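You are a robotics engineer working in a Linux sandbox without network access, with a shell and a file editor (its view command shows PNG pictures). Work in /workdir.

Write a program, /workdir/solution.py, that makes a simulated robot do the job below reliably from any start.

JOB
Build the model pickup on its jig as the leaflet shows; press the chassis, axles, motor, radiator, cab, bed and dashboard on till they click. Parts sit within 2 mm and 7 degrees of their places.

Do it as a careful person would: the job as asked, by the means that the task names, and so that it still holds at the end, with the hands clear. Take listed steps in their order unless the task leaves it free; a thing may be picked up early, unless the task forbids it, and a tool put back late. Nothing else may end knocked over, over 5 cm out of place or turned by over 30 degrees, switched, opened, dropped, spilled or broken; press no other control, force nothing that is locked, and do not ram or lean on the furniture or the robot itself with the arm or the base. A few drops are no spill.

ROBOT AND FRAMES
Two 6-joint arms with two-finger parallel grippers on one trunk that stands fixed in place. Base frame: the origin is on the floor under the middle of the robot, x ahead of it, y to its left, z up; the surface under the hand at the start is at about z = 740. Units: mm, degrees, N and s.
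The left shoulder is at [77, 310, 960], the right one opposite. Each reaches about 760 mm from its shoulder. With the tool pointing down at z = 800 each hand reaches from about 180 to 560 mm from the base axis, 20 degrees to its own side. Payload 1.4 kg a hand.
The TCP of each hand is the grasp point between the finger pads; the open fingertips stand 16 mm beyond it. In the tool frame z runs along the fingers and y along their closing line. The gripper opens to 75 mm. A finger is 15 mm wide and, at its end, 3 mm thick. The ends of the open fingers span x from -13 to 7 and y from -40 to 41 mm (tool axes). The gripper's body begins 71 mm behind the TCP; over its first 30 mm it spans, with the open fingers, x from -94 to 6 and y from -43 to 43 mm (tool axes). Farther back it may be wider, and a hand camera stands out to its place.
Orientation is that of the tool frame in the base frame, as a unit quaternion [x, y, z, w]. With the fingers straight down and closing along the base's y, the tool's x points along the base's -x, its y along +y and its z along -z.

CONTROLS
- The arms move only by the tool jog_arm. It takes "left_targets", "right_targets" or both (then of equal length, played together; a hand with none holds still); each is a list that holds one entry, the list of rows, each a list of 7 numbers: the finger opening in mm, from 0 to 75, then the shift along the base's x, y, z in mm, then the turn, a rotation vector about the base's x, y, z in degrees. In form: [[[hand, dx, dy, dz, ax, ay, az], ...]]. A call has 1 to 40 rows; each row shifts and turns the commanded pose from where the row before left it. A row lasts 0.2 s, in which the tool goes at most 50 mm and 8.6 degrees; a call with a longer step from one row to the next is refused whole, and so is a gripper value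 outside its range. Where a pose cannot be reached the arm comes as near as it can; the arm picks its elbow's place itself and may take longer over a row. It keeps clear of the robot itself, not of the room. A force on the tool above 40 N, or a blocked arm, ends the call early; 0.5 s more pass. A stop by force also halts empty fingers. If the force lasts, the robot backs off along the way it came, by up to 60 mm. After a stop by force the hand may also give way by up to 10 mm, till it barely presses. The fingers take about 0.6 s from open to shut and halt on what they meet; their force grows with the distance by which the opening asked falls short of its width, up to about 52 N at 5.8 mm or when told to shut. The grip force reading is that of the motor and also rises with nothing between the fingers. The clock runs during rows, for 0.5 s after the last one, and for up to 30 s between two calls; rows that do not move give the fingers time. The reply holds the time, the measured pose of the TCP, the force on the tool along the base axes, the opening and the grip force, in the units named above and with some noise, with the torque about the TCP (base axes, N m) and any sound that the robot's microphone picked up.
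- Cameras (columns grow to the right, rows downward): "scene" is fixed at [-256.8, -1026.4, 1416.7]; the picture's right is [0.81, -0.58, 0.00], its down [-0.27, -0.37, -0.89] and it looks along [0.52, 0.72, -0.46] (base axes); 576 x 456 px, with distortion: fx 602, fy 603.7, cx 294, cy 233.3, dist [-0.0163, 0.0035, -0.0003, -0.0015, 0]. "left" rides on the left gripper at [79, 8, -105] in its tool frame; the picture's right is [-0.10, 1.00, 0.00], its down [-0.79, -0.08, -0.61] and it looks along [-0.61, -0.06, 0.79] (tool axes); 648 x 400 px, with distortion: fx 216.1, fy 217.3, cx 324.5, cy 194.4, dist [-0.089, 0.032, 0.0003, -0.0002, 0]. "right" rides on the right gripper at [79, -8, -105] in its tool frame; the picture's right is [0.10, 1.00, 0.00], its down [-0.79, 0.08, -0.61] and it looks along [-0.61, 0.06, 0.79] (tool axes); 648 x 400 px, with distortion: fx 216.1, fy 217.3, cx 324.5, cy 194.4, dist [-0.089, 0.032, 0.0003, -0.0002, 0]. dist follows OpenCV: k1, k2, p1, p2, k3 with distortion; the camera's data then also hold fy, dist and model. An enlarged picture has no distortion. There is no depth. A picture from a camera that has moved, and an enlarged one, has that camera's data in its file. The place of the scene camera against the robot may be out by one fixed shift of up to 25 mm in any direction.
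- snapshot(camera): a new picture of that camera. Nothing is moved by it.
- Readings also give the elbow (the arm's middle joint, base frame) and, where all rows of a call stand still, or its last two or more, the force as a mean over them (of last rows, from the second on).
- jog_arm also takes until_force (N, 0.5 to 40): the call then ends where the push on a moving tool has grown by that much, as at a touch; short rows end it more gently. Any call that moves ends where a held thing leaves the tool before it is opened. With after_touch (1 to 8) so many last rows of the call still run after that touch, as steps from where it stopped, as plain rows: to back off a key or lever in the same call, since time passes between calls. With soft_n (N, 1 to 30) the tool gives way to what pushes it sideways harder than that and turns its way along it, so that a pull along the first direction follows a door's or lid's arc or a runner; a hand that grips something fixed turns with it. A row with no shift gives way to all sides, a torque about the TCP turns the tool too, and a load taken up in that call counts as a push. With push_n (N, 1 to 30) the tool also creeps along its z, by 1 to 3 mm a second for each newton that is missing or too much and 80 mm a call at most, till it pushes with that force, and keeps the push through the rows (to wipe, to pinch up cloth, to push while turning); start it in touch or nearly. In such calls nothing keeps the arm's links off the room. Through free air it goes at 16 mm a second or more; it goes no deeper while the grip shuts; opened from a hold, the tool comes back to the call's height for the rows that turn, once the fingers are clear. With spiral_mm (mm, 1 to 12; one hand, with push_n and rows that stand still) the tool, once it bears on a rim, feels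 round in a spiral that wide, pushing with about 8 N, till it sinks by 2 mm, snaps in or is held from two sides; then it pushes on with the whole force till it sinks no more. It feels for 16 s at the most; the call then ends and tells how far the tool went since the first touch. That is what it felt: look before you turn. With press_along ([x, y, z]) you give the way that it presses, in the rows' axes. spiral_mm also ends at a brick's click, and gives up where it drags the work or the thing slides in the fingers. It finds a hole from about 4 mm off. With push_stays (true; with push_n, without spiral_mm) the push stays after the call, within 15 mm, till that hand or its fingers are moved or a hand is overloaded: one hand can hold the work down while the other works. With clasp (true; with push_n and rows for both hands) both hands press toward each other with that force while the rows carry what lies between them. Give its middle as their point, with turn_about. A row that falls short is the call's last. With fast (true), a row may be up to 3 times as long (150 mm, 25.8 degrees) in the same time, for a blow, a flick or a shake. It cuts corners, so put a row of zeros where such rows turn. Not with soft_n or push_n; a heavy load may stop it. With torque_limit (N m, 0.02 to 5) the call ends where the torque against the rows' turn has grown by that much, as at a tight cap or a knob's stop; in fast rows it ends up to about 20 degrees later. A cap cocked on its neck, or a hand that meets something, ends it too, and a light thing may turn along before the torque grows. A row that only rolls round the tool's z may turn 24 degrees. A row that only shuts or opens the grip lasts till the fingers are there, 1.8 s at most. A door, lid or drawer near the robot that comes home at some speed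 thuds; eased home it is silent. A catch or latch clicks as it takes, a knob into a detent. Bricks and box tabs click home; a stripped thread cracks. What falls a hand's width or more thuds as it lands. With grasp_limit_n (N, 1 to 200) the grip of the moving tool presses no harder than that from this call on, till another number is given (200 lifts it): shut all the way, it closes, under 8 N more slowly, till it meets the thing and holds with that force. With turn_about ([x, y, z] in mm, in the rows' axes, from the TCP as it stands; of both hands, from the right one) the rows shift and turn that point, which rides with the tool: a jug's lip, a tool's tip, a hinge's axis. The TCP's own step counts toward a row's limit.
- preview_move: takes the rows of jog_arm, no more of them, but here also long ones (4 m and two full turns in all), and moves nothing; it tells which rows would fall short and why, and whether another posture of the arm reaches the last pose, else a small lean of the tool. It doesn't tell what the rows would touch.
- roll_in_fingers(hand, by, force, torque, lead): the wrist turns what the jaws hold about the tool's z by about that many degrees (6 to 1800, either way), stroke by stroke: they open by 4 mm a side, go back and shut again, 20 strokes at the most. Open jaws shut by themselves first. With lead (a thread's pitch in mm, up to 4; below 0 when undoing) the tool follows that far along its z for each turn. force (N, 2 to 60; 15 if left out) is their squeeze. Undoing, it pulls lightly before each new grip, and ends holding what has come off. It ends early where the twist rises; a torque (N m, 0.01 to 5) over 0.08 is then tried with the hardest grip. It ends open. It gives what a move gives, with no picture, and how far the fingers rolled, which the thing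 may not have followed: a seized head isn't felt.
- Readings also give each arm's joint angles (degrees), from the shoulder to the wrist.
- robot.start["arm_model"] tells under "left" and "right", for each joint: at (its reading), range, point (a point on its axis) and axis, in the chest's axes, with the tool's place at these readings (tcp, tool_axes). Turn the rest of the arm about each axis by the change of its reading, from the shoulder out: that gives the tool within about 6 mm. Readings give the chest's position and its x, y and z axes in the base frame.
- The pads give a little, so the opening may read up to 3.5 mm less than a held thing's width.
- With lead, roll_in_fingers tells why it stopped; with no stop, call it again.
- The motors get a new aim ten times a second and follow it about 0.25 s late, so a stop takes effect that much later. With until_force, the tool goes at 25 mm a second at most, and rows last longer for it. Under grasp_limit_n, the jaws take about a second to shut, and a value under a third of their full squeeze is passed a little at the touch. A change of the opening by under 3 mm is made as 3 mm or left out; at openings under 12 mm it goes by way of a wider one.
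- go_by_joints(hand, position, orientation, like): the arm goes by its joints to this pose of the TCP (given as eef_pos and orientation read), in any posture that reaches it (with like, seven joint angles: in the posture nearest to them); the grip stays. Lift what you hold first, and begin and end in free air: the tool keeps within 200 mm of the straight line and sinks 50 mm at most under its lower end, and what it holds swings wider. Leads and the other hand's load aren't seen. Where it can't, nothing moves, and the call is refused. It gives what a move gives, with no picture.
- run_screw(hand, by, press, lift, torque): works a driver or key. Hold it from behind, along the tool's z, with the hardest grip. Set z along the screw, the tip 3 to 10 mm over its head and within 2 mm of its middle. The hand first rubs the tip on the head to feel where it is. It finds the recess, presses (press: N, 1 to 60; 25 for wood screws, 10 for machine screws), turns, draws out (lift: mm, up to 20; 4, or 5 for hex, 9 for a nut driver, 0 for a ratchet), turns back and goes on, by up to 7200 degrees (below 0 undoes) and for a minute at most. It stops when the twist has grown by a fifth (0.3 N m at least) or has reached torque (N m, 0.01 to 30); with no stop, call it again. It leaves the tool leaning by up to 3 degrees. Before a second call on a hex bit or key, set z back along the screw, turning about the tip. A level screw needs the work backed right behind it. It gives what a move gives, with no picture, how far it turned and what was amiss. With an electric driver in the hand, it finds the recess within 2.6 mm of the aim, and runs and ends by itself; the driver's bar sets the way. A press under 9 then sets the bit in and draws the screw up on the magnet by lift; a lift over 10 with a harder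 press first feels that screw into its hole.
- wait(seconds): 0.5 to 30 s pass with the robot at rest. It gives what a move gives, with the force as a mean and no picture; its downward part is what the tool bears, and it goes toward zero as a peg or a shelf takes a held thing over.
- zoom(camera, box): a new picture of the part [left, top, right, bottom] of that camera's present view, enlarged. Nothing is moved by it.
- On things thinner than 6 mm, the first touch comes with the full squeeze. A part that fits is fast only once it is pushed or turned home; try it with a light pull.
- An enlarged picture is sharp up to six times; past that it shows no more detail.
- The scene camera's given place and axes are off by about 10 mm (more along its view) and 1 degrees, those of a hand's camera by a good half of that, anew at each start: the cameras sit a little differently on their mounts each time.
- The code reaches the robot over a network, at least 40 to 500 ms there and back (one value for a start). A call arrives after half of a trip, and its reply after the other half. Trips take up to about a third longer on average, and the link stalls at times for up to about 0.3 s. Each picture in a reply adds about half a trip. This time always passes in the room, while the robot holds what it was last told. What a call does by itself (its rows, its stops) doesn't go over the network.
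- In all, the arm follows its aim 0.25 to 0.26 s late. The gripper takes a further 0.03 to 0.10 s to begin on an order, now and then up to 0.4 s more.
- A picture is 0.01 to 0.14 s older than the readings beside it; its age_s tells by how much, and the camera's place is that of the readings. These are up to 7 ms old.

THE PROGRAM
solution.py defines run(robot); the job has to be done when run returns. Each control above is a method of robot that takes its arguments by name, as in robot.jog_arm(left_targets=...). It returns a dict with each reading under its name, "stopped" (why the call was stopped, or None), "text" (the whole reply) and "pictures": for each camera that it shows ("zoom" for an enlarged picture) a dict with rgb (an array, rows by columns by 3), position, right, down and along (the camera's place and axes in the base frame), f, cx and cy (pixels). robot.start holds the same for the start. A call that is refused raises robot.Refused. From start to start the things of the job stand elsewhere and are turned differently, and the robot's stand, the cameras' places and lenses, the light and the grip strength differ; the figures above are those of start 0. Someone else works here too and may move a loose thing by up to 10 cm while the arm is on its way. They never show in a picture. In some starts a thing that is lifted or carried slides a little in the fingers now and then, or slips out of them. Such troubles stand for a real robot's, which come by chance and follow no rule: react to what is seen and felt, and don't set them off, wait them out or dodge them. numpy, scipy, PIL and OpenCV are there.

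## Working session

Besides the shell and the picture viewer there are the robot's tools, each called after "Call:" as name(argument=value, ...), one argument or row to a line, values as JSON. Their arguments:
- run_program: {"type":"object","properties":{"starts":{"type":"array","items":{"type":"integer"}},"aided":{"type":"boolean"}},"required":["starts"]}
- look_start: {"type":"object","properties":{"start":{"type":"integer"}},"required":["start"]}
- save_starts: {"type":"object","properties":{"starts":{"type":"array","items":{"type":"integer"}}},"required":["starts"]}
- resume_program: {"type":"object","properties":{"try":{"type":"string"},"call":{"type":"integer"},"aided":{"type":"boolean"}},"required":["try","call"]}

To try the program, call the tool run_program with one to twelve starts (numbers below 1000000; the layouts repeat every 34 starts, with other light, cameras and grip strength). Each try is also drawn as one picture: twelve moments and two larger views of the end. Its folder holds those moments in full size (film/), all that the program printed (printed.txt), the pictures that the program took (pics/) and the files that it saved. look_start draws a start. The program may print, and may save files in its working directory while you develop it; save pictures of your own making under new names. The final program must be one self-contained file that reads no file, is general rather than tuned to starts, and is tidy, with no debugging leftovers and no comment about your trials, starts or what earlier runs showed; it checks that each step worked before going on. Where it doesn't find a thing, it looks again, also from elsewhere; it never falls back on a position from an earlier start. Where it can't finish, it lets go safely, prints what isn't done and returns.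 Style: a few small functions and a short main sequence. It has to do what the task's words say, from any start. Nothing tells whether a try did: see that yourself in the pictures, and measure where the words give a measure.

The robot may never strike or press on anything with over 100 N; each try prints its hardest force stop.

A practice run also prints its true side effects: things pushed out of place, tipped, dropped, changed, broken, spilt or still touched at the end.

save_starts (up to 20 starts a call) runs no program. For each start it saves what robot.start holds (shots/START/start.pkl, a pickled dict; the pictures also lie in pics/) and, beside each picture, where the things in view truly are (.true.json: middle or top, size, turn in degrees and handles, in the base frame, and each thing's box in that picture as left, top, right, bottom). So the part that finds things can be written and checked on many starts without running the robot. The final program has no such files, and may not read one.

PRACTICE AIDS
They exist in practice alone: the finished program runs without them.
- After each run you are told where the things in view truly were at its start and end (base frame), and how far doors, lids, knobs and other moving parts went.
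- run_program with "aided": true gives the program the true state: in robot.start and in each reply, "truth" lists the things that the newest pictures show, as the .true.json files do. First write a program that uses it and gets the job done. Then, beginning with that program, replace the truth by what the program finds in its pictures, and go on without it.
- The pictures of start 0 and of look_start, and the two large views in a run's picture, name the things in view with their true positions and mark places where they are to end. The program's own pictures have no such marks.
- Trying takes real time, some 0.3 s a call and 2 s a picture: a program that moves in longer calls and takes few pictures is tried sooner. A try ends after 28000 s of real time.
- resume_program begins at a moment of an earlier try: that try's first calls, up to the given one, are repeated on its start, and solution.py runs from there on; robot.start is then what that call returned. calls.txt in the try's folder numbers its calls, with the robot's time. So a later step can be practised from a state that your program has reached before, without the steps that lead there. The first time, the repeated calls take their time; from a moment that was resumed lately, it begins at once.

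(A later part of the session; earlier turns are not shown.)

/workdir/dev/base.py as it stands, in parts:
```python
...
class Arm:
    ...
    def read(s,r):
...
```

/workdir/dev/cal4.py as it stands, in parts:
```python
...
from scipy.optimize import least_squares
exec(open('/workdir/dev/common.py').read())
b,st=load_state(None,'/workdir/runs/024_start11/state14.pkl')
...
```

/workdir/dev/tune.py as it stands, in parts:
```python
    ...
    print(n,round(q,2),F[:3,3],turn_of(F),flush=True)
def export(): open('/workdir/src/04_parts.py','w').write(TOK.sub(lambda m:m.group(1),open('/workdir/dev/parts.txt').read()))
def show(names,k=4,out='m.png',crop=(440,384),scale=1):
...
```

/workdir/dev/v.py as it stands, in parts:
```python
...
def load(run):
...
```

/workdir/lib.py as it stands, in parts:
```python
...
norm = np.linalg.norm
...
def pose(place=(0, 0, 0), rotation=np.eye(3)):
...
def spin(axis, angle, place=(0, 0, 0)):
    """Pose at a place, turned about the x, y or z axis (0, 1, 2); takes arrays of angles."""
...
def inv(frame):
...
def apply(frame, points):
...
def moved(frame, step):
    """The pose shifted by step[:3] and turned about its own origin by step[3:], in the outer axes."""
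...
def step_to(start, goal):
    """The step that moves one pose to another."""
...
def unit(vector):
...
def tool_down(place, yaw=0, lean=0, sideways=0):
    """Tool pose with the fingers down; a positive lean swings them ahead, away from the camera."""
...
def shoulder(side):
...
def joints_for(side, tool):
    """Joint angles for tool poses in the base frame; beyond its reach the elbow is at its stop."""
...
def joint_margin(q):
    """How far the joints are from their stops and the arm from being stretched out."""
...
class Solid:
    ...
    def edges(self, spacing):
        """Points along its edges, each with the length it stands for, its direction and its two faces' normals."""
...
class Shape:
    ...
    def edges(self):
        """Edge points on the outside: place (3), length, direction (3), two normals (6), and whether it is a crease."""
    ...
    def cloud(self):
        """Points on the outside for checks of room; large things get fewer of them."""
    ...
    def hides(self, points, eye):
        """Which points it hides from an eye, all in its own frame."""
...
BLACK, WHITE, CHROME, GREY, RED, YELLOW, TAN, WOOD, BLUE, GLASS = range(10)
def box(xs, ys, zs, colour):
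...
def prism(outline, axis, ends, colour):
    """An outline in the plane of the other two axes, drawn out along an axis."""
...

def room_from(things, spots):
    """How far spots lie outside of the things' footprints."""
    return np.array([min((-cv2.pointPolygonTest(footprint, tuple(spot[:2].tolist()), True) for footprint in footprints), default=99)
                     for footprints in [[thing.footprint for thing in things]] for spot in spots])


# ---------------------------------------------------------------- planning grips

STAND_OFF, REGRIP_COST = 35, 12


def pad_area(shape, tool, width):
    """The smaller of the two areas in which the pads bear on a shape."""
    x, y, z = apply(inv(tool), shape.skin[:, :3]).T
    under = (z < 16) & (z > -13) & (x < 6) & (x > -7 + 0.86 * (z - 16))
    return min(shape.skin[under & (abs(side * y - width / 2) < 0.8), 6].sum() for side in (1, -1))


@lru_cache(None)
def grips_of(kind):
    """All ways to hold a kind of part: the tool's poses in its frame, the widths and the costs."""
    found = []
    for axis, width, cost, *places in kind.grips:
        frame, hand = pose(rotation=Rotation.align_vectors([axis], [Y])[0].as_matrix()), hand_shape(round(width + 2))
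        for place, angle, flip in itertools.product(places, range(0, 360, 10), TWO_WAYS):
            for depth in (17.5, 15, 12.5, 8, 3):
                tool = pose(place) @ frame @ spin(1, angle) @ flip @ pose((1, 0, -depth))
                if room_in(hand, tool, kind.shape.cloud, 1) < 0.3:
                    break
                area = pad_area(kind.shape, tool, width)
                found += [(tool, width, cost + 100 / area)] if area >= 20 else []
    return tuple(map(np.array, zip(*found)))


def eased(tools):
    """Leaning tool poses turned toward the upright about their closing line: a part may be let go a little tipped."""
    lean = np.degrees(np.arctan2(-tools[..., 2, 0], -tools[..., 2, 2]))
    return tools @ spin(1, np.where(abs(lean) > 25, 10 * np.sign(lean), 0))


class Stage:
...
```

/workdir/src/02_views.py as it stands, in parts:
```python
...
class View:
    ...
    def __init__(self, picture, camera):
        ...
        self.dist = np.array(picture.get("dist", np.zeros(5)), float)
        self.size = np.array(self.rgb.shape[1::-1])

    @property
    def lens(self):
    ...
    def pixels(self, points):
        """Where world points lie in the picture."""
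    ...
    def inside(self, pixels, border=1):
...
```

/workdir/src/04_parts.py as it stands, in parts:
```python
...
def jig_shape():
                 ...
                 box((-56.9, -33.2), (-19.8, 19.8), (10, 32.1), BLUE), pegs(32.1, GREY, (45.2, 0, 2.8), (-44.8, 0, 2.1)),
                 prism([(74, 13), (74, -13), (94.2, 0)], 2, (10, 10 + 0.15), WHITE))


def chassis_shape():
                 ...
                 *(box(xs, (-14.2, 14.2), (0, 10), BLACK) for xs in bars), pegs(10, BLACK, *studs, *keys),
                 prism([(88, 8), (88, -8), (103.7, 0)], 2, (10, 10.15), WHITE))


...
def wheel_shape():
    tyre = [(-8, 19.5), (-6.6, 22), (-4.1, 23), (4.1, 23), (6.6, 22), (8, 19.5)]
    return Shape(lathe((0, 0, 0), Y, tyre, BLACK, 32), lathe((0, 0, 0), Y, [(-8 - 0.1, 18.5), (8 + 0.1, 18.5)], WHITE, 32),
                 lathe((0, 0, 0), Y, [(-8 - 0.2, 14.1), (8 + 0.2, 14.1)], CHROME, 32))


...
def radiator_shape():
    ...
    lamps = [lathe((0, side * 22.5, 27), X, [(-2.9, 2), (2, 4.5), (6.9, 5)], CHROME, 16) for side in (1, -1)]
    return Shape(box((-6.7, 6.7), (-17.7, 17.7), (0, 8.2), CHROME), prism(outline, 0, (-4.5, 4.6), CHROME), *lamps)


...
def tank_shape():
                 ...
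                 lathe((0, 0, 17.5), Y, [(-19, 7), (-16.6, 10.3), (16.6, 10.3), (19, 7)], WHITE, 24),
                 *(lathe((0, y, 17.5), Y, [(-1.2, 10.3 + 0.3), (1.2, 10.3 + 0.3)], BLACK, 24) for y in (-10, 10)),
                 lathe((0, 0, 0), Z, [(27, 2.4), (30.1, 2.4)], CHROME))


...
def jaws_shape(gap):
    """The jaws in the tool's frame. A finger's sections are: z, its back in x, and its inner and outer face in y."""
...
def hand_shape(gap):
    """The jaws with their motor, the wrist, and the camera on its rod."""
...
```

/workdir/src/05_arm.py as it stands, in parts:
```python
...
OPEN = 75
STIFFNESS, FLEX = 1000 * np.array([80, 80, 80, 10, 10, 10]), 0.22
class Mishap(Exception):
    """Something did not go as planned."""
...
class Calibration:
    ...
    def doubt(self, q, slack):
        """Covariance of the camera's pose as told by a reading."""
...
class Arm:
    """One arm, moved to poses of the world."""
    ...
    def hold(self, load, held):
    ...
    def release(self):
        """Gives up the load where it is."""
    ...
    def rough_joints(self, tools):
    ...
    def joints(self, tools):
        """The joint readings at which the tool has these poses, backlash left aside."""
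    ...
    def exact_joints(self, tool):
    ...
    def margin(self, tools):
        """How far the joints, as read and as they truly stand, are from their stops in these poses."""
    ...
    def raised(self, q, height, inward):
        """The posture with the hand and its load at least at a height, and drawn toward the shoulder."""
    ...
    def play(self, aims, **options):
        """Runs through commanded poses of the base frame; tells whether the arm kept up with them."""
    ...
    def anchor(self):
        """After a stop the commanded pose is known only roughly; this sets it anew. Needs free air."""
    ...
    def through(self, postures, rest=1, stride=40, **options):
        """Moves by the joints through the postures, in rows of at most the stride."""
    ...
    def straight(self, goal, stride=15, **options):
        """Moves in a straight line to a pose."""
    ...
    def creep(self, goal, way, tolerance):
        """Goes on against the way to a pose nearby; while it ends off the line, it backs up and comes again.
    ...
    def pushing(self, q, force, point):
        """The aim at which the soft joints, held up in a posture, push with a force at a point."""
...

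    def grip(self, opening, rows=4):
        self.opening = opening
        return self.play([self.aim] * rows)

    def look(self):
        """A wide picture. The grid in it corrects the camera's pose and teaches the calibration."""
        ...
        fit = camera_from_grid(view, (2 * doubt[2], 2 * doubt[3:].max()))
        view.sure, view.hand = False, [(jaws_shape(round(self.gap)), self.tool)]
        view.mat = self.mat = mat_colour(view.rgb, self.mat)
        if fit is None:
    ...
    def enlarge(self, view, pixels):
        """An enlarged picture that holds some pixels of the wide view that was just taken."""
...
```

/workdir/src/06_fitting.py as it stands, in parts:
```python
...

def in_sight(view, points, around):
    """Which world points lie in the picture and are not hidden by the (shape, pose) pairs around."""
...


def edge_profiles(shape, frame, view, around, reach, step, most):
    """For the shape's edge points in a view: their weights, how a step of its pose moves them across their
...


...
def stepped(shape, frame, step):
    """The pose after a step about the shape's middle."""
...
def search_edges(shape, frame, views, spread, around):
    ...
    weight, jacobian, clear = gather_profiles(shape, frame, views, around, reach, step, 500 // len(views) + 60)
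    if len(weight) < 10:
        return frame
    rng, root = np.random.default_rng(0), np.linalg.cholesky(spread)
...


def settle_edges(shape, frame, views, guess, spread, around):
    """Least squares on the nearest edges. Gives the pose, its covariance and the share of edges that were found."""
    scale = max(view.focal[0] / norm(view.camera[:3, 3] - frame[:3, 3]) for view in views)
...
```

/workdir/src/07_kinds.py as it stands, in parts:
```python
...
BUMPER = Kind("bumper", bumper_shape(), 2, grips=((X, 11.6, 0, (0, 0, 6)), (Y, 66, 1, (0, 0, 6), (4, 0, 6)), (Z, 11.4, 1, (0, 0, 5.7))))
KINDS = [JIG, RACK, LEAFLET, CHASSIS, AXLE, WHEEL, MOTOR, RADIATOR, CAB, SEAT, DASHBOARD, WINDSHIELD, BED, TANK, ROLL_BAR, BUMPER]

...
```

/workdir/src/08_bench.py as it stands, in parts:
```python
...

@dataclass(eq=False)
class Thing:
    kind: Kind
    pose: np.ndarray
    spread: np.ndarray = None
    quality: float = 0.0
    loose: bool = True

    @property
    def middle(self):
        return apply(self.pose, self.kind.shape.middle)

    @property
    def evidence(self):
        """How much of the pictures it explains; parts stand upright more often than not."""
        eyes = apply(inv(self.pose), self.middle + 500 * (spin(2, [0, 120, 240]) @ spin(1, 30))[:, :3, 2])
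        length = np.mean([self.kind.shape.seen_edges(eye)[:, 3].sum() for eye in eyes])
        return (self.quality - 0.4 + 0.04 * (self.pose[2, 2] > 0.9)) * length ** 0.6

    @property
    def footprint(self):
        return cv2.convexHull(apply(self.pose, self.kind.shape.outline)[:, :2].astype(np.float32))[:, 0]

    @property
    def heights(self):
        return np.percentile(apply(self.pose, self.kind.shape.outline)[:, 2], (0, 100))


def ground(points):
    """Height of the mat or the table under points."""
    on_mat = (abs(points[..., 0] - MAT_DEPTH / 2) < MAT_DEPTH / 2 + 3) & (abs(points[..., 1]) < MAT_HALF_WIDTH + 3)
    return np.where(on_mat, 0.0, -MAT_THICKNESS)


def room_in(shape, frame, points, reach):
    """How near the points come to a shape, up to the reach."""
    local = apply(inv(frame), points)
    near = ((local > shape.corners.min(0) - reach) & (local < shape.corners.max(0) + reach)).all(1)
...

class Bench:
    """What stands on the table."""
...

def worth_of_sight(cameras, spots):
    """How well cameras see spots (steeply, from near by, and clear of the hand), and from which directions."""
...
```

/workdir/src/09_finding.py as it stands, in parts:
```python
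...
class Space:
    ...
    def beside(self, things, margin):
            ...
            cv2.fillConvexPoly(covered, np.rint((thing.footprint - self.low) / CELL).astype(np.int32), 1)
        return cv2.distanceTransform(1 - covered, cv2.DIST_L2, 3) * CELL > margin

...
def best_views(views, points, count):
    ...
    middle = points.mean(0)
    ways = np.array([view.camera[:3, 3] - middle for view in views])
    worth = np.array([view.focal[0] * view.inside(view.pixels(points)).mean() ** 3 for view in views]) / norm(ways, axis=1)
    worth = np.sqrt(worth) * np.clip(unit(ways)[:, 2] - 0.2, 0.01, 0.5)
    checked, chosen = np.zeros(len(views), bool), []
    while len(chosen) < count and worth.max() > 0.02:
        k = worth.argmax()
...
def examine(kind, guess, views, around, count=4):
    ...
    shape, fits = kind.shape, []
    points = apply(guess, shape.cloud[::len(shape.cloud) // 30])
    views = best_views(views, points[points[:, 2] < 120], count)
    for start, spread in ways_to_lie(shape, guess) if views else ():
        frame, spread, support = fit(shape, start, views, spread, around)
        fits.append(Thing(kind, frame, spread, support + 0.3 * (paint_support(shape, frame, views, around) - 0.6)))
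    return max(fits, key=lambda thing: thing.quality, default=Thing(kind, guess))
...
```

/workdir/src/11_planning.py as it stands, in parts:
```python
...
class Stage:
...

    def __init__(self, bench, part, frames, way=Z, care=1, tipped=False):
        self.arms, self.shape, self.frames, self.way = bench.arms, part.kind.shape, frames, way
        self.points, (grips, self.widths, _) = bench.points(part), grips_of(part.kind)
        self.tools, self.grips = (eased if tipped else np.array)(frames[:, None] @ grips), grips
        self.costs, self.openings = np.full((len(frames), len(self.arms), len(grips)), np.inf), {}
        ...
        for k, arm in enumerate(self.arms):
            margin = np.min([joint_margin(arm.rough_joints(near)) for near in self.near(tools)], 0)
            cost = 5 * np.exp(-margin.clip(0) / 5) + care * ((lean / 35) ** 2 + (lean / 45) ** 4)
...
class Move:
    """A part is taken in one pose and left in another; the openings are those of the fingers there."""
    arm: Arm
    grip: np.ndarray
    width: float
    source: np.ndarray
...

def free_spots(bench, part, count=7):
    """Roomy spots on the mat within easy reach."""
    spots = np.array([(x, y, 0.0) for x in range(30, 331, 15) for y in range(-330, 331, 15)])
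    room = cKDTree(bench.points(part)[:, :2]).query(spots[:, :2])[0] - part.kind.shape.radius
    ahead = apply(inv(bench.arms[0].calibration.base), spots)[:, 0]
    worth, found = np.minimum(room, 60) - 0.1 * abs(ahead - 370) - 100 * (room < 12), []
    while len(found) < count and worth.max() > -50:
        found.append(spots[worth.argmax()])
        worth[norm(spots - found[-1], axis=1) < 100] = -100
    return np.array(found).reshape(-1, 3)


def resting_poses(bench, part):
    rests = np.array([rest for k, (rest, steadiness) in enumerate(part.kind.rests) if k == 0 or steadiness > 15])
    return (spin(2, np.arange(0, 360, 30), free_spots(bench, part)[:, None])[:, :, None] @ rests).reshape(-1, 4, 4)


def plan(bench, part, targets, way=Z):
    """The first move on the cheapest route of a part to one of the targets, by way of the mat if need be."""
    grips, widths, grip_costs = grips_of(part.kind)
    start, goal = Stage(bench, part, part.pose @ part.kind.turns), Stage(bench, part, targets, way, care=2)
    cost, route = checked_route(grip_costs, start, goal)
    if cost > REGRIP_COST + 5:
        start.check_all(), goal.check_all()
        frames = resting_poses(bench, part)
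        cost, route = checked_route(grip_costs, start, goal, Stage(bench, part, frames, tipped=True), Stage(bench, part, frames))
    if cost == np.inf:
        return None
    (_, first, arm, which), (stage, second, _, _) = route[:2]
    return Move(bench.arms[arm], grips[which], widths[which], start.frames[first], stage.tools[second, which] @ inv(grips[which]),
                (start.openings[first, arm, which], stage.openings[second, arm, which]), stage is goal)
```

```bash
cd /workdir && python - <<'EOF'
def edit(p,*pairs):
    s=open(p).read()
    for a,b in pairs:
        if isinstance(a,tuple):
            i=s.index(a[0]);j=s.index(a[1],i) if a[1] else len(s);s=s[:i]+b+s[j:]
        else:
            assert s.count(a)==1,(p,a,s.count(a));s=s.replace(a,b)
    open(p,'w').write(s)
open('dev/ed.py','w').write('''def edit(p,*pairs):
    p='/workdir/'+p;s=open(p).read()
    for a,b in pairs:
        if isinstance(a,tuple):
            i=s.index(a[0]);j=s.index(a[1],i) if a[1] else len(s);s=s[:i]+b+s[j:]
        else:
            assert s.count(a)==1,(p,a,s.count(a));s=s.replace(a,b)
    open(p,'w').write(s)
''')
edit('src/06_fitting.py',
(('def in_sight(','def edge_profiles'),'''def unhidden(points, eye, around):
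    """Which world points are not hidden from an eye by the (shape, pose) pairs around."""
    seen = np.ones(len(points), bool)
    for shape, frame in around:
        back, tried = inv(frame), np.flatnonzero(seen)
        seen[tried] = ~shape.hides(apply(back, points[tried]), apply(back, eye))
    return seen


def in_sight(view, points, around):
    seen = view.inside(view.pixels(points), 3)
    seen[seen] = unhidden(points[seen], view.camera[:3, 3], [*around, *view.hand])
    return seen


'''),
('''    """Least squares on the nearest edges. Gives the pose, its covariance and the share of edges that were found."""''',
 '''    """Least squares on the nearest edges. Gives the pose, its covariance and the share of the edges that
    were found, which is not a number if too few of them are in sight."""'''),
('''    if len(weight) < 10:
        return frame, spread, 0.0''','''    if weight.sum() < 25:
        return frame, spread, np.nan'''))
edit('src/02_views.py',
('''        self.size = np.array(self.rgb.shape[1::-1])
''','''        self.size = np.array(self.rgb.shape[1::-1])
        self.sure, self.hand, self.mat = False, [], None
'''))
edit('src/04_parts.py',
('''prism(outline, 0, (-4.5, 4.6), CHROME), *lamps)''','''prism(outline, 0, (-4.5, 4.6), CHROME), *lamps,
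                 box((4.6, 4.75), (-14.5, 14.5), (10, 36), BLACK))'''),
('(10, 10 + 0.15)','(10, 10.15)'),('[(-8 - 0.1, 18.5), (8 + 0.1, 18.5)]','[(-8.1, 18.5), (8.1, 18.5)]'),('[(-8 - 0.2, 14.1), (8 + 0.2, 14.1)]','[(-8.2, 14.1), (8.2, 14.1)]'),
('[(-1.2, 10.3 + 0.3), (1.2, 10.3 + 0.3)]','[(-1.2, 10.6), (1.2, 10.6)]'))
edit('src/07_kinds.py',
('''KINDS = [JIG, RACK, LEAFLET, CHASSIS,''','''PARTS = [CHASSIS,'''),
(('@dataclass(eq=False)\nclass Slot',None),'''@dataclass(eq=False)
class Slot:
    """A part's place. It slides in against the way by the depth; the spot is where a finger can press it home."""
    kind: Kind
    place: np.ndarray
    spot: tuple
    clicks: bool = False
    way: np.ndarray = field(default_factory=lambda: Z)
    depth: float = 6
    part: object = None
    clicked: bool = False

    @property
    def forces(self):
        """The steps by which the push on the part rises."""
        return (14, 20, 25, 30, 34) if self.clicks else (14, 18)


def leaflet_steps(jig):
    """The slots in the leaflet's order, for a pose of the jig."""
    chassis = jig @ pose((0, 0, 32))
    cab, bed = chassis @ pose((-13, 0, 10)), chassis @ pose((-79, 0, 10))
    return [Slot(CHASSIS, chassis, (-10, 18, 10), True),
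            *(Slot(AXLE, chassis @ pose((x, 0, 10)), (0, 0, 9.8), True) for x in (98, -88)),
            *(Slot(WHEEL, chassis @ pose((x, 42 * side, 15)), (0, 8.2 * side, 0), way=side * jig[:3, 1], depth=16)
              for x in (98, -88) for side in (1, -1)),
            Slot(MOTOR, chassis @ pose((47, 0, 10)), (0, 0, 38), True),
            Slot(RADIATOR, chassis @ pose((81, 0, 10)), (0, 0, 40.8), True),
            Slot(CAB, cab, (0, 0, 9.2), True),
            *(Slot(SEAT, cab @ pose((-15, y, 9)), (3, 0, 12.5)) for y in (13.5, -13.5)),
            Slot(DASHBOARD, cab @ pose((24, 0, 28)), (0, 0, 10), True),
            Slot(WINDSHIELD, cab @ pose((24, 0, 38)), (0, 0, 31.1)),
            Slot(BED, bed, (3, 0, 16.2), True),
            Slot(TANK, bed @ pose((-11, 0, 16)), (0, 0, 30.1)),
            Slot(ROLL_BAR, bed @ pose((18, 0, 16)), (0, 0, 45.9)),
            *(Slot(BUMPER, chassis @ spin(2, yaw) @ pose((117, 0, 10)), (0, 0, 11.4)) for yaw in (0, 180))]
'''))
edit('src/08_bench.py',
('''    spread: np.ndarray = None
    quality: float = 0.0
    loose: bool = True
''','''    quality: float = 0.0
    built_in: bool = False

    @property
    def loose(self):
        return self.kind in PARTS and not self.built_in

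    @property
    def samples(self):
        """Some points all over it."""
        return apply(self.pose, self.kind.shape.cloud[::len(self.kind.shape.cloud) // 30])
'''),
(('class Bench:','def worth_of_sight'),'''def room_from(things, spots):
    """How far spots lie outside of the things' footprints."""
    footprints = [thing.footprint for thing in things]
    return np.array([min((-cv2.pointPolygonTest(footprint, tuple(spot), True) for footprint in footprints), default=99)
                     for spot in spots[:, :2].tolist()])


def parked(arm):
    """The tool's pose, in the base frame, when the arm is out of the way."""
    return tool_down((250, -430 * arm.side, 1000))


class Bench:
    """What stands on the table, and the arms' ways over it."""
    LIFTS = (-99, 0), (50, 0), (80, 0), (115, 0), (150, 0), (50, 40), (115, 50), (150, 100), (200, 150)

    def __init__(self, arms):
        self.arms = arms
        self.things, self.clutter, self.failed_moves = [], np.zeros((0, 3)), []

    def all_of(self, kind):
        return [thing for thing in self.things if thing.kind is kind]

    def missing(self, kinds):
        counts = {kind: kind.count - len(self.all_of(kind)) for kind in kinds}
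        return {kind: count for kind, count in counts.items() if count > 0}

    def around(self, *but):
        return [(thing.kind.shape, thing.pose) for thing in self.things if thing not in but]

    def points(self, *but):
        return np.vstack([self.clutter, *(apply(frame, shape.cloud) for shape, frame in self.around(*but))])

    def room_on_way(self, arm, postures, points, shapes):
        """The least room of the arm and of the shapes at its tool in these postures."""
        tools, least = arm.calibration.tool(postures, 0), 15.0
        for tool, balls in zip(tools, arm_balls(arm, postures)):
            for shape, held in shapes:
                high = points[points[:, 2] > apply(tool @ held, shape.outline)[:, 2].min() - least]
                least = min(least, room_in(shape, tool @ held, high, least), room_below(shape.outline, tool @ held))
            high = points[points[:, 2] > balls[:, 2].min() - 70]
            least = min(least, norm(high[:, None] - balls, axis=2).min(initial=np.inf) - 55)
        return min(least, room_at_trunk(arm, tools).min())

    def way_to(self, arm, tool):
        """The postures on the lowest way that leaves room; a long one leads over anything that may have been moved."""
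        points, start, goal, ways = self.points(arm.load), arm.q, arm.exact_joints(tool), []
        needed = self.room_on_way(arm, np.array([start, goal]), points, arm.shapes()) - 1
        for height, inward in self.LIFTS[int(norm(step_to(arm.tool, tool)[:2]) > 60):]:
            stops = [start, *(arm.raised(q, height, inward) for q in (start, goal)), goal]
            postures = np.vstack([np.linspace(a, b, int(abs(b - a).max() / 2.5) + 2) for a, b in zip(stops, stops[1:])])
            if joint_margin(postures).min() > min(0, joint_margin(start) - 1):
                ways.append((self.room_on_way(arm, postures, points, arm.shapes()), stops))
                if ways[-1][0] >= needed:
                    break
        room, stops = max(ways, key=lambda way: way[0], default=(-np.inf, None))
        if room < min(needed - 1, 2):
            raise Mishap("the arm has no free way")
        return [q for last, q in zip(stops, stops[1:]) if abs(q - last).max() > 0.01] or [goal]

    def travel(self, arm, tool, alone=False):
        """Moves an arm through free air to a pose, with the other one out of the way."""
        for other in self.arms:
            if other is not arm and not alone:
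                self.park(other)
        if not any(arm.through(self.way_to(arm, tool), rest=2, stride=stride) for stride in (30 if arm.load else 40, 15)):
            raise Mishap("the arm was held up on its way")
        arm.anchor()

    def park(self, arm):
        if norm(arm.reading[:3, 3] - parked(arm)[:3, 3]) > 50:
            self.travel(arm, arm.calibration.base @ parked(arm), alone=True)

    def vantages(self, arm, spots, distance):
        """Reachable tool poses in which the camera looks at one of the spots past the fingers."""
        angles = np.array(list(itertools.product(range(-165, 180, 15), range(-45, 60, 15), (-30, 0, 30))))
        tools = tool_down((0, 0, 0), *angles.T)
        cameras = tools @ arm.calibration.mount
        places = np.array(spots)[:, None] - apply(cameras, [distance * unit(np.array([0, -0.45, 1]))])[:, 0]
        tools = pose(places, tools[:, :3, :3]).reshape(-1, 4, 4)
        tools = tools[(arm.margin(tools) > 5) & ((inv(arm.calibration.base) @ tools @ arm.calibration.mount)[:, 0, 3] > 175)]
        return tools[(room_at_trunk(arm, tools) > 15) & (room_below(hand_shape(OPEN).outline, tools) > 50)]

    def go_and_look(self, arm, tools, spots, views, around=()):
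        """Takes a picture from the one of the poses that adds most to what the views show of the spots."""
        cameras = tools @ arm.calibration.mount
        worth, ways = worth_of_sight(cameras, spots)
        for view in views:
            known, known_ways = worth_of_sight(view.camera[None], spots)
            worth *= 1 - 0.95 * np.minimum(known, 1) * np.exp(5 * ((ways * known_ways).sum(-1) - 1))
        worth = worth.mean(1) * (1 - abs(arm.rough_joints(tools) - arm.q).max(1, initial=0) / 600)
        points, shapes, checked = self.points(), [*arm.shapes(), (hand_shape(OPEN), pose())], set()
        while worth.max(initial=0) > 0:
            k = worth.argmax()
            if k in checked:
                self.travel(arm, tools[k])
                if arm.opening != OPEN:
                    arm.grip(OPEN)
                return arm.look()
            checked.add(k)
            roomy = self.room_on_way(arm, arm.joints(tools[k:k + 1]), points, shapes) >= 15
            worth[k] *= roomy and min(1, 1.2 * unhidden(spots, cameras[k, :3, 3], around).mean())
        return None


'''))
edit('src/09_finding.py',
('''        return cv2.distanceTransform(1 - covered, cv2.DIST_L2, 3) * CELL > margin''','''        return cv2.distanceTransform(1 - covered, cv2.DIST_L2, 3) > margin / CELL'''),
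('''    points = apply(guess, shape.cloud[::len(shape.cloud) // 30])
    views = best_views(views, points[points[:, 2] < 120], count)
''','''    points = Thing(kind, guess).samples
    views = best_views(views, points[points[:, 2] < 120], count)
'''),
('''        frame, spread, support = fit(shape, start, views, spread, around)
        fits.append(Thing(kind, frame, spread, support + 0.3 * (paint_support(shape, frame, views, around) - 0.6)))''',
'''        frame, _, support = fit(shape, start, views, spread, around)
        fits.append(Thing(kind, frame, np.nan_to_num(support) + 0.3 * (paint_support(shape, frame, views, around) - 0.6)))'''),
('''for view in views])
    worth = np.array([view.focal''','''for view in views]).reshape(-1, 3)
    worth = np.array([view.focal'''),
('while len(chosen) < count and worth.max() > 0.02','while len(chosen) < count and worth.max(initial=0) > 0.02'))
edit('src/05_arm.py',
('''    def grip(self, opening, rows=4):
        self.opening = opening
        return self.play([self.aim] * rows)''','''    def grip(self, opening):
        self.opening = opening
        self.play([self.aim])'''),
('''        view.sure, view.hand = False, [(jaws_shape(round(self.gap)), self.tool)]
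''','''        view.hand = [(jaws_shape(round(self.gap)), self.tool)]
'''))
EOF
cat > src/10_survey.py <<'EOF'


# ---------------------------------------------------------------- taking stock

FIRST_LOOKS = [((310, 200, 970), 0, -5, 0), ((330, 330, 940), 50, -5, 0), ((300, 120, 930), -50, -5, 15),
               ((380, 200, 920), 0, 15, -20), ((350, 80, 900), 100, 0, 0)]
BENCH_LOW, BENCH_HIGH = np.array([-50, -460]), np.array([430, 440])


def get_bearings(bench):
    """From high up, lets each arm learn from the mat's grid where it is, and finds the leaflet, which stands
    in the arms' way. Gives the pictures."""
    views = []
    for arm in bench.arms:
        arm.through([joints_for(arm.side, parked(arm))])
        arm.anchor()
    for shift in ((0, 0, 0), (-30, 40, 20), (10, -40, 30)):
        for arm in bench.arms:
            for place, yaw, lean, sideways in FIRST_LOOKS:
                tool = tool_down(np.add(place, shift) * (1, -arm.side, 1), yaw * arm.side, lean, sideways * arm.side)
                arm.through([joints_for(arm.side, tool)])
                views += [view for view in [arm.look()] if view.sure]
            arm.through([joints_for(arm.side, parked(arm))])
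        if all(len(arm.calibration.sights) > 2 for arm in bench.arms):
            bench.things = find_things(Space(views, (100, -350), (450, 350)), views, {LEAFLET: 1}, [])
            if bench.things:
                return views
    raise Mishap("the mat and the leaflet are not to be seen")


def look_over(bench, low, high, looks, views):
    """Adds so many pictures of a part of the bench with each arm that it concerns, each with two enlargements."""
    spots = np.array([(x, y, 10.0) for x in np.linspace(low[0] + 50, high[0] - 50, 5) for y in np.linspace(low[1] + 60, high[1] - 60, 9)])
    spots, views = spots[room_from(bench.all_of(LEAFLET), spots) > 0], list(views)
    for arm in bench.arms:
        own = spots[spots[:, 1] * arm.side < 50]
        tools = bench.vantages(arm, own[::len(own) // 12 + 1], 270) if len(own) else ()
        for _ in range(looks if len(tools) else 0):
            view = bench.go_and_look(arm, tools[room_below(hand_shape(OPEN).outline, tools) > 90], own, views)
            if view and view.sure:
                views += [view, *(arm.enlarge(view, view.size * [(left, 0), (left + 0.5, 0.5)]) for left in (0, 0.5))]
    return views


def take_stock(bench, views=()):
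    """Looks over the whole bench and finds anew all things that are not yet built in."""
    views = look_over(bench, BENCH_LOW, BENCH_HIGH, 7, views)
    space = Space(views, BENCH_LOW, BENCH_HIGH)
    bench.things = [thing for thing in bench.things if not thing.loose]
    for kinds in ([JIG, RACK], PARTS):
        bench.things += find_things(space, views, bench.missing(kinds), bench.things)
    bench.clutter = space.clutter(bench.things)


def look_around(bench, place):
    """Looks for missing parts about the place where one of them was last."""
    low, high = np.maximum(place[:2] - 180, BENCH_LOW).round(), np.minimum(place[:2] + 180, BENCH_HIGH).round()
    views = look_over(bench, low, high, 4, ())
    space = Space(views, low, high)
    found = find_things(space, views, bench.missing(PARTS), bench.things)
    bench.things += found
    bench.clutter = bench.clutter[room_from(found, bench.clutter) > 12]
EOF
python - <<'EOF'
import sys;sys.path.insert(0,'/workdir/dev')
from ed import edit
edit('src/11_planning.py',
('np.min([joint_margin(arm.rough_joints(near)) for near in self.near(tools)], 0)','np.min([arm.margin(near) for near in self.near(tools)], 0)'),
('''    def __init__(self, bench, part, frames, way=Z, care=1, tipped=False):
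        self.arms, self.shape, self.frames, self.way = bench.arms, part.kind.shape, frames, way
        self.points, (grips, self.widths, _) = bench.points(part), grips_of(part.kind)
''','''    def __init__(self, bench, kind, points, frames, way=Z, care=1, tipped=False):
        self.arms, self.shape, self.points, self.frames, self.way = bench.arms, kind.shape, points, frames, way
        grips, self.widths, _ = grips_of(kind)
'''),
('''    """A part is taken in one pose and left in another; the openings are those of the fingers there."""
    arm: Arm
''','''    """A part is taken in one pose and left in another; the openings are those of the fingers there."""
    part: Thing
    arm: Arm
'''),
(('def free_spots',None),'''def free_spots(bench, part, count=7):
    """Roomy spots on the mat within easy reach, away from the jig."""
    spots = np.array([(x, y, 0.0) for x in range(30, 331, 15) for y in range(-330, 331, 15)])
    room = cKDTree(bench.points(part)[:, :2]).query(spots[:, :2])[0] - part.kind.shape.radius
    ahead = apply(inv(bench.arms[0].calibration.base), spots)[:, 0]
    worth = np.minimum(room, 60) - 0.1 * abs(ahead - 370) - 100 * (room < 12) - (90 - room_from(bench.all_of(JIG), spots)).clip(0) / 2
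    found = []
    while len(found) < count and worth.max() > -70:
        found.append(spots[worth.argmax()])
        worth[norm(spots - found[-1], axis=1) < 100] = -100
    return np.array(found).reshape(-1, 3)


def resting_poses(bench, part):
    rests = np.array([rest for k, (rest, steadiness) in enumerate(part.kind.rests) if k == 0 or steadiness > 15])
    return (spin(2, np.arange(0, 360, 30), free_spots(bench, part)[:, None])[:, :, None] @ rests).reshape(-1, 4, 4)


def grip_costs_now(bench, kind):
    """What each grip costs each arm; those like one that failed cost more."""
    grips, _, costs = grips_of(kind)
    costs = np.tile(costs, (len(bench.arms), 1))
    for move in bench.failed_moves:
        if move.part.kind is kind:
            apart = (norm(step_to(kind.turns[:, None] @ move.grip, grips), axis=-1) / 25).min(0)
            costs += np.outer([6 if arm is move.arm else 2 for arm in bench.arms], np.exp(-apart ** 2))
    return costs


def plan(bench, part, targets, way=Z, without=()):
    """The first move on the cheapest route of a part to one of the targets, by way of the mat if need be."""
    kind, points = part.kind, bench.points(part, *without)
    (grips, widths, _), grip_costs = grips_of(kind), grip_costs_now(bench, kind)
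    start, goal = Stage(bench, kind, points, part.pose @ kind.turns), Stage(bench, kind, points, targets, way, care=2)
    cost, route = checked_route(grip_costs, start, goal)
    if cost > REGRIP_COST + 5:
        start.check_all(), goal.check_all()
        frames = resting_poses(bench, part)
        cost, route = checked_route(grip_costs, start, goal, Stage(bench, kind, points, frames, tipped=True), Stage(bench, kind, points, frames))
    if cost == np.inf:
        return None
    (_, first, arm, which), (stage, second, _, _) = route[:2]
    return Move(part, bench.arms[arm], grips[which], widths[which], start.frames[first], stage.tools[second, which] @ inv(grips[which]),
                (start.openings[first, arm, which], stage.openings[second, arm, which]), stage is goal)


def plan_press(bench, slot):
    """An arm, and the pose in which its shut fingertips touch the part in a slot."""
    yaw, lean = np.array(list(itertools.product(range(-165, 181, 15), range(-30, 41, 10)))).T
    tools, hand, points = tool_down((0, 0, 0), yaw, lean), hand_shape(0), bench.points()
    tips = apply(tools, hand.corners[hand.corners[:, 2] > 15])
    reach = ((tips - tips.mean(1, keepdims=True)) @ slot.way).min(1, keepdims=True)
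    tools = moved(tools, apply(slot.place, slot.spot) - tips.mean(1) - reach * slot.way)
    margins = np.array([np.minimum(arm.margin(tools), arm.margin(moved(tools, 25 * slot.way))) for arm in bench.arms])
    costs = np.where(margins > 2, 5 * np.exp(-margins.clip(0) / 5) + (lean / 20) ** 2, np.inf)
    for k in np.flatnonzero(np.isfinite(costs).any(0)):
        room = min(room_in(hand, moved(tools[k], height * slot.way), points, 5) for height in (5, 15, 25))
        costs[:, k] += 8 * np.exp(-room / 1.5) if room > 1 else np.inf
    if costs.min() == np.inf:
        raise Mishap("no finger gets at it")
    arm, k = np.unravel_index(costs.argmin(), costs.shape)
    return bench.arms[arm], tools[k]
'''))
EOF
cat > src/12_handling.py <<'EOF'


# ---------------------------------------------------------------- looking closely

FAIR = 0.45


def close_up(arm, view, shape, frame):
    """An enlarged picture of a shape, from where the view was just taken."""
    return arm.enlarge(view, view.pixels(apply(frame, shape.outline + 8 * unit(shape.outline - shape.middle))))


def look_closely(bench, thing, count):
    """Wide and enlarged pictures of a thing from so many sides, taken by the nearer arm if it can."""
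    wide, close = [], []
    for arm in sorted(bench.arms, key=lambda arm: norm(apply(arm.calibration.base, shoulder(arm.side)) - thing.middle)):
        for distance in (140, 200):
            tools = bench.vantages(arm, [thing.middle], distance + thing.kind.shape.radius) if len(wide) < count else ()
            for _ in range(count - len(wide) if len(tools) else 0):
                view = bench.go_and_look(arm, tools, thing.samples, wide, bench.around(thing))
                if view:
                    wide.append(view)
                    close.append(close_up(arm, view, thing.kind.shape, thing.pose))
    return wide + close


def inspect(bench, thing, count=2):
    """Makes sure how a thing lies, also if it has shifted a little; tells whether it is there."""
    kind = thing.kind
    others = [other for other in bench.things if other is not thing and (other.kind, kind) != (RACK, WHEEL)]
    for _ in range(3):
        views, middle, reach = look_closely(bench, thing, count), thing.middle[:2].round(), 50 + round(kind.shape.radius)
        space = Space(views, middle - reach, middle + reach)
        wanted = space.unexplained(others) & (norm(space.places - middle, axis=-1) < 40)
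        guesses = [thing.pose] + [guess for _, guess in space.guesses(kind, wanted, 3)]
        guesses += [stepped(kind.shape, guess, np.r_[0, 0, 0, 180 * Z]) for guess in guesses if kind is not WHEEL]
        found = [examine(kind, guess, views, bench.around(thing), count) for guess in guesses]
        best = max(found, key=lambda one: one.evidence - 99 * any(clash(one, other) for other in others))
        if best.quality < FAIR:
            return False
        shift, thing.pose, thing.quality = norm(best.middle - thing.middle), best.pose, best.quality
        if shift < 8:
            return True
    return False


def locate(bench, kind, near):
    """The thing of a kind, not yet built in, that lies nearest to a place. It has just been seen closely."""
    for _ in range(5):
        things = [thing for thing in bench.all_of(kind) if not thing.built_in]
        if not things:
            take_stock(bench)
            continue
        thing = min(things, key=lambda thing: norm(thing.middle - near))
        if inspect(bench, thing, 2 if thing.loose else 4):
            return thing
        bench.things.remove(thing)
        look_around(bench, thing.middle)
    raise Mishap(f"no {kind.name} is to be seen")


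def in_axes(frame, *sigmas):
    """A doubt given along a frame's axes, in those of the world."""
    axes = np.kron(np.eye(2), frame[:3, :3])
    return axes @ doubt(*sigmas) @ axes.T


def fit_here(bench, arm, thing, spread):
    """Fits a thing to an enlarged picture taken where the arm is; gives its pose and the share of its edges found."""
    view = close_up(arm, arm.look(), thing.kind.shape, thing.pose)
    return fit(thing.kind.shape, thing.pose, [view], spread, bench.around(thing))[::2]


def see_load(bench, arm, sigmas, slip):
    """Finds the load in the fingers, with doubts along the tool's axes. Its pose there is taken over if it
    has changed by more than the slip, in mm or in two degrees."""
    wide, shape, around = arm.look(), arm.load.kind.shape, bench.around(arm.load)
    view, guess = close_up(arm, wide, shape, arm.tool @ arm.held), arm.tool @ arm.held
    frame, _, support = fit(shape, guess, [view], in_axes(arm.tool, *sigmas), around)
    wider, _, wider_support = fit(shape, guess, [view], in_axes(arm.tool, 4, 0.5, 4, 1, 10, 1), around)
    if wider_support > support + 0.06:
        frame, support = wider, wider_support
    if support < 0.4:
        raise Mishap("it has shifted in the fingers")
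    step = step_to(guess @ pose(shape.middle), frame @ pose(shape.middle))
    if max(norm(step[:3]), norm(step[3:]) / 2) > slip:
        arm.hold(arm.load, inv(arm.tool) @ frame)


# ---------------------------------------------------------------- handling parts

SLIDING = 1.5, 0.2, 1.5, 0.3, 3, 0.3


def let_go(arm, opening):
    """Opens the fingers and draws them back."""
    if arm.load:
        arm.release()
    arm.grip(opening)
    arm.straight(arm.tool @ pose(-STAND_OFF * Z), stride=10)


def pick(bench, move):
    """Takes a part up."""
    arm, part = move.arm, move.part
    part.pose, arm.opening = move.source, move.openings[0]
    bench.travel(arm, part.pose @ move.grip @ pose(-STAND_OFF * Z))
    frame, support = fit_here(bench, arm, part, doubt(1, 1, 0.3, 0.5, 0.5, 1))
    if support < FAIR - 0.05 or norm(frame[:3, 3] - part.pose[:3, 3]) > 3:
        raise Mishap("it is no longer where it was")
    part.pose, tool = frame, frame @ move.grip
    try:
        arm.straight(tool @ pose(-5 * Z), stride=8, rest=2)
        if not arm.creep(tool, -tool[:3, 2], 1):
            raise Mishap("the fingers met something")
        arm.grip(0)
        if abs(arm.gap - move.width + 1) > 3:
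            raise Mishap("the fingers did not close on it as they should")
        arm.hold(part, moved(pose(), step_to(pose(), inv(arm.tool) @ tool) * (1, 0, 1, 0, 1, 0)) @ inv(move.grip))
        see_load(bench, arm, (0.4, 0.8, 0.4, 0.7, 0.7, 1), 0)
    except Mishap:
        let_go(arm, move.openings[0])
        raise
    arm.straight(moved(arm.tool, STAND_OFF * Z))


def set_down(bench, arm, tool, opening):
    """Leaves the load on the mat, with the tool in about a pose."""
    part = arm.load
    bench.travel(arm, moved(tool, 30 * Z))
    try:
        see_load(bench, arm, SLIDING, 1.5)
    except Mishap:
        tool = moved(tool, 5 * Z)
    else:
        tool = moved(tool, -min(room_below(part.kind.shape.outline, tool @ arm.held), room_below(hand_shape(opening).outline, tool) - 1) * Z)
    arm.straight(moved(tool, 5 * Z), stride=8, rest=2)
    arm.creep(tool, Z, 2)
    let_go(arm, opening)
    part.pose = settled(part.kind, part.pose)


def settled(kind, frame):
    """The pose in which a part comes to rest when it is let go in this one."""
    rests = np.array([rest for rest, _ in kind.rests])[:, None] @ kind.turns
    up = max(rests[..., 2, :3].reshape(-1, 3), key=lambda up: up @ frame[2, :3])
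    frame = stepped(kind.shape, frame, np.r_[0, 0, 0, Rotation.align_vectors([Z], [frame[:3, :3] @ up])[0].as_rotvec(degrees=True)])
    return moved(frame, -room_below(kind.shape.outline, frame) * Z)


class Push:
    """A push against a slot's way, along the line through the tool's present pose."""

    def __init__(self, arm, slot, point):
        self.arm, self.slot, self.point = arm, slot, point
        self.start, self.lead, self.force = arm.tool, arm.lead, 0

    @property
    def sunk(self):
        """How far the tool has come; the readings tell more by what the links bend."""
        return -step_to(self.start, self.arm.tool)[:3] @ self.slot.way - FLEX * self.force

    def posture(self, depth):
        return self.arm.joints(moved(self.start, -depth * self.slot.way)) + self.lead

    def slide(self, depth):
        self.arm.through([self.posture(depth)], stride=3)

    def press(self, *forces):
        """Pushes with the forces in turn, till the part clicks."""
        for force in forces:
            if self.slot.clicked or norm(self.arm.force) > 35:
                break
            clicks, posture, self.force = self.arm.clicks, self.posture(self.sunk + FLEX * force), force
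            self.arm.through([self.arm.pushing(posture, -force * self.slot.way, self.point)], stride=8)
            self.slot.clicked = self.slot.clicks and self.arm.clicks > clicks

    def ease(self):
        self.arm.through([self.posture(self.sunk) - self.lead], stride=15)
        self.force = 0


def enter(bench, slot, move):
    """Brings the load from before its slot onto the pegs and presses it home; tells whether it went on."""
    arm = move.arm

    def tool_at(height):
        return moved(move.target, height * slot.way) @ inv(arm.held)

    arm.straight(tool_at(slot.depth + 6), stride=5)
    arm.look()
    arm.creep(tool_at(slot.depth + 1.5), slot.way, 0.55)
    push, height = Push(arm, slot, move.target[:3, 3]), step_to(tool_at(0), arm.tool)[:3] @ slot.way
    push.slide(height - slot.depth + 8)
    push.press(8)
    entered = height - push.sunk < slot.depth - 2.7
    if entered:
        push.press(*slot.forces)
    push.ease()
    if not entered:
        arm.straight(tool_at(slot.depth + 16), stride=8)
    return entered


def mount(bench, slot, move):
    """Puts the load into its slot."""
    arm = move.arm
    bench.travel(arm, moved(move.target, (slot.depth + 16) * slot.way) @ inv(arm.held))
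    for slip in (1.5, 0, 0, 0):
        see_load(bench, arm, SLIDING, slip)
        slid = step_to(pose(), arm.held @ move.grip)
        if norm(slid[:3]) > 5 or norm(slid[3:]) > 10:
            raise Mishap("it has slid in the fingers")
        if enter(bench, slot, move):
            let_go(arm, move.openings[1])
            slot.part, move.part.pose, move.part.built_in = move.part, move.target, True
            return
    raise Mishap("it does not go onto its pegs")


def press_home(bench, slot):
    """Presses the part in a slot with the shut fingertips."""
    arm, tool = plan_press(bench, slot)
    if abs(arm.tool[2, 3] - tool[2, 3]) < 60:
        bench.travel(arm, moved(arm.tool, 30 * Z))
    arm.opening = 0
    bench.travel(arm, moved(tool, 25 * slot.way))
    arm.look()
    arm.straight(moved(tool, 12 * slot.way), stride=8)
    arm.creep(moved(tool, 7 * slot.way), slot.way, 1.5)
    push = Push(arm, slot, apply(slot.place, slot.spot))
    push.slide(9)
    push.press(8, *slot.forces)
    push.ease()
    arm.straight(moved(tool, 25 * slot.way), stride=10)


def height_in(bench, slot):
    """How far the part in a slot stands proud. If it is out of the slot, it counts as loose again."""
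    part, along = slot.part, abs(slot.way)
    spread = doubt(*(0.4 + 2 * along), 1.5, 1.5, 1.5)
    arm = min(bench.arms, key=lambda arm: norm(arm.tool[:3, 3] - part.middle))
    frame, support = fit_here(bench, arm, part, spread) if norm(arm.tool[:3, 3] - part.middle) < 120 else (part.pose, 0)
    step = step_to(part.pose, frame)
    if not (support > FAIR and norm(step[:3]) < 1.3):
        views = look_closely(bench, part, 3)
        frame, _, support = fit(part.kind.shape, part.pose, views[len(views) // 2:], spread + doubt(1.5, 1.5, 1.5, 3, 3, 3), bench.around(part))
        step = step_to(part.pose, frame)
    height = step[:3] @ slot.way
    tilt = norm(np.cross(step[3:], slot.way) if part.kind is WHEEL else step[3:])
    if support < FAIR - 0.05 or height > slot.depth - 1.5 or norm(step[:3] - height * slot.way) > 2.5 or tilt > 10:
        slot.part, part.pose, part.built_in = None, frame, False
        raise Mishap("it is not in its place")
    return height


# ---------------------------------------------------------------- the job

def carry(bench, move, slot=None):
    """Makes a move, into the slot if one is given. If it fails, the part is put back."""
    arm = move.arm
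    try:
        pick(bench, move)
        if slot:
            mount(bench, slot, move)
        else:
            set_down(bench, arm, move.target @ move.grip, move.openings[1])
    except Mishap:
        bench.failed_moves.append(move)
        if arm.load:
            set_down(bench, arm, move.source @ move.grip, move.openings[0])
        raise


def make_room(bench, part, slot):
    """Sets aside a loose part that stands in the way of another, or of its slot."""
    def distance(other):
        return min(room_from([other], thing.samples).min() for thing in (part, Thing(part.kind, slot.place)))

    near = sorted((other for other in bench.things if other.loose and other is not part and distance(other) < 110), key=distance)
    near.sort(key=lambda other: plan(bench, part, slot.place @ part.kind.turns, slot.way, [other]) is None)
    for other in near:
        move = inspect(bench, other) and plan(bench, other, resting_poses(bench, other))
        if move:
            return carry(bench, move)
    raise Mishap("the fingers find no way to take it")


def advance(bench, slot):
    """Does the next thing that it takes to fill a slot; tells whether its part is home."""
    if slot.part is None:
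        part = locate(bench, slot.kind, slot.place[:3, 3])
        move = plan(bench, part, slot.place @ slot.kind.turns, slot.way)
        if move:
            carry(bench, move, slot if move.last else None)
        else:
            make_room(bench, part, slot)
    elif slot.clicked or height_in(bench, slot) < 1.4 and not slot.clicks:
        return True
    else:
        press_home(bench, slot)
    return False


def fill(bench, slot):
    """Gets a part home in a slot, coping with what goes wrong on the way; tells whether it is."""
    for _ in range(14):
        try:
            if advance(bench, slot):
                return True
        except Mishap as mishap:
            print(f"{slot.kind.name}: {mishap}")
    return False


def build(bench):
    """Builds the pickup; gives the slots that are not filled."""
    take_stock(bench, get_bearings(bench))
    slots = leaflet_steps(locate(bench, JIG, 0).pose)
    for k, slot in enumerate(slots):
        if not fill(bench, slot):
            return slots[k:]
    return [slot for slot in slots if not fill(bench, slot)]


def run(robot):
    bench = Bench([Arm(robot, "right"), Arm(robot, "left")])
    try:
        undone = ", ".join(slot.kind.name for slot in build(bench))
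        print(f"Not built in: {undone}." if undone else "The pickup is built.")
        for arm in bench.arms:
            bench.park(arm)
    except Mishap as mishap:
        print(f"The pickup is not built: {mishap}.")
EOF
python build.py && python -c "import lib"
```

```text
(no output)
```

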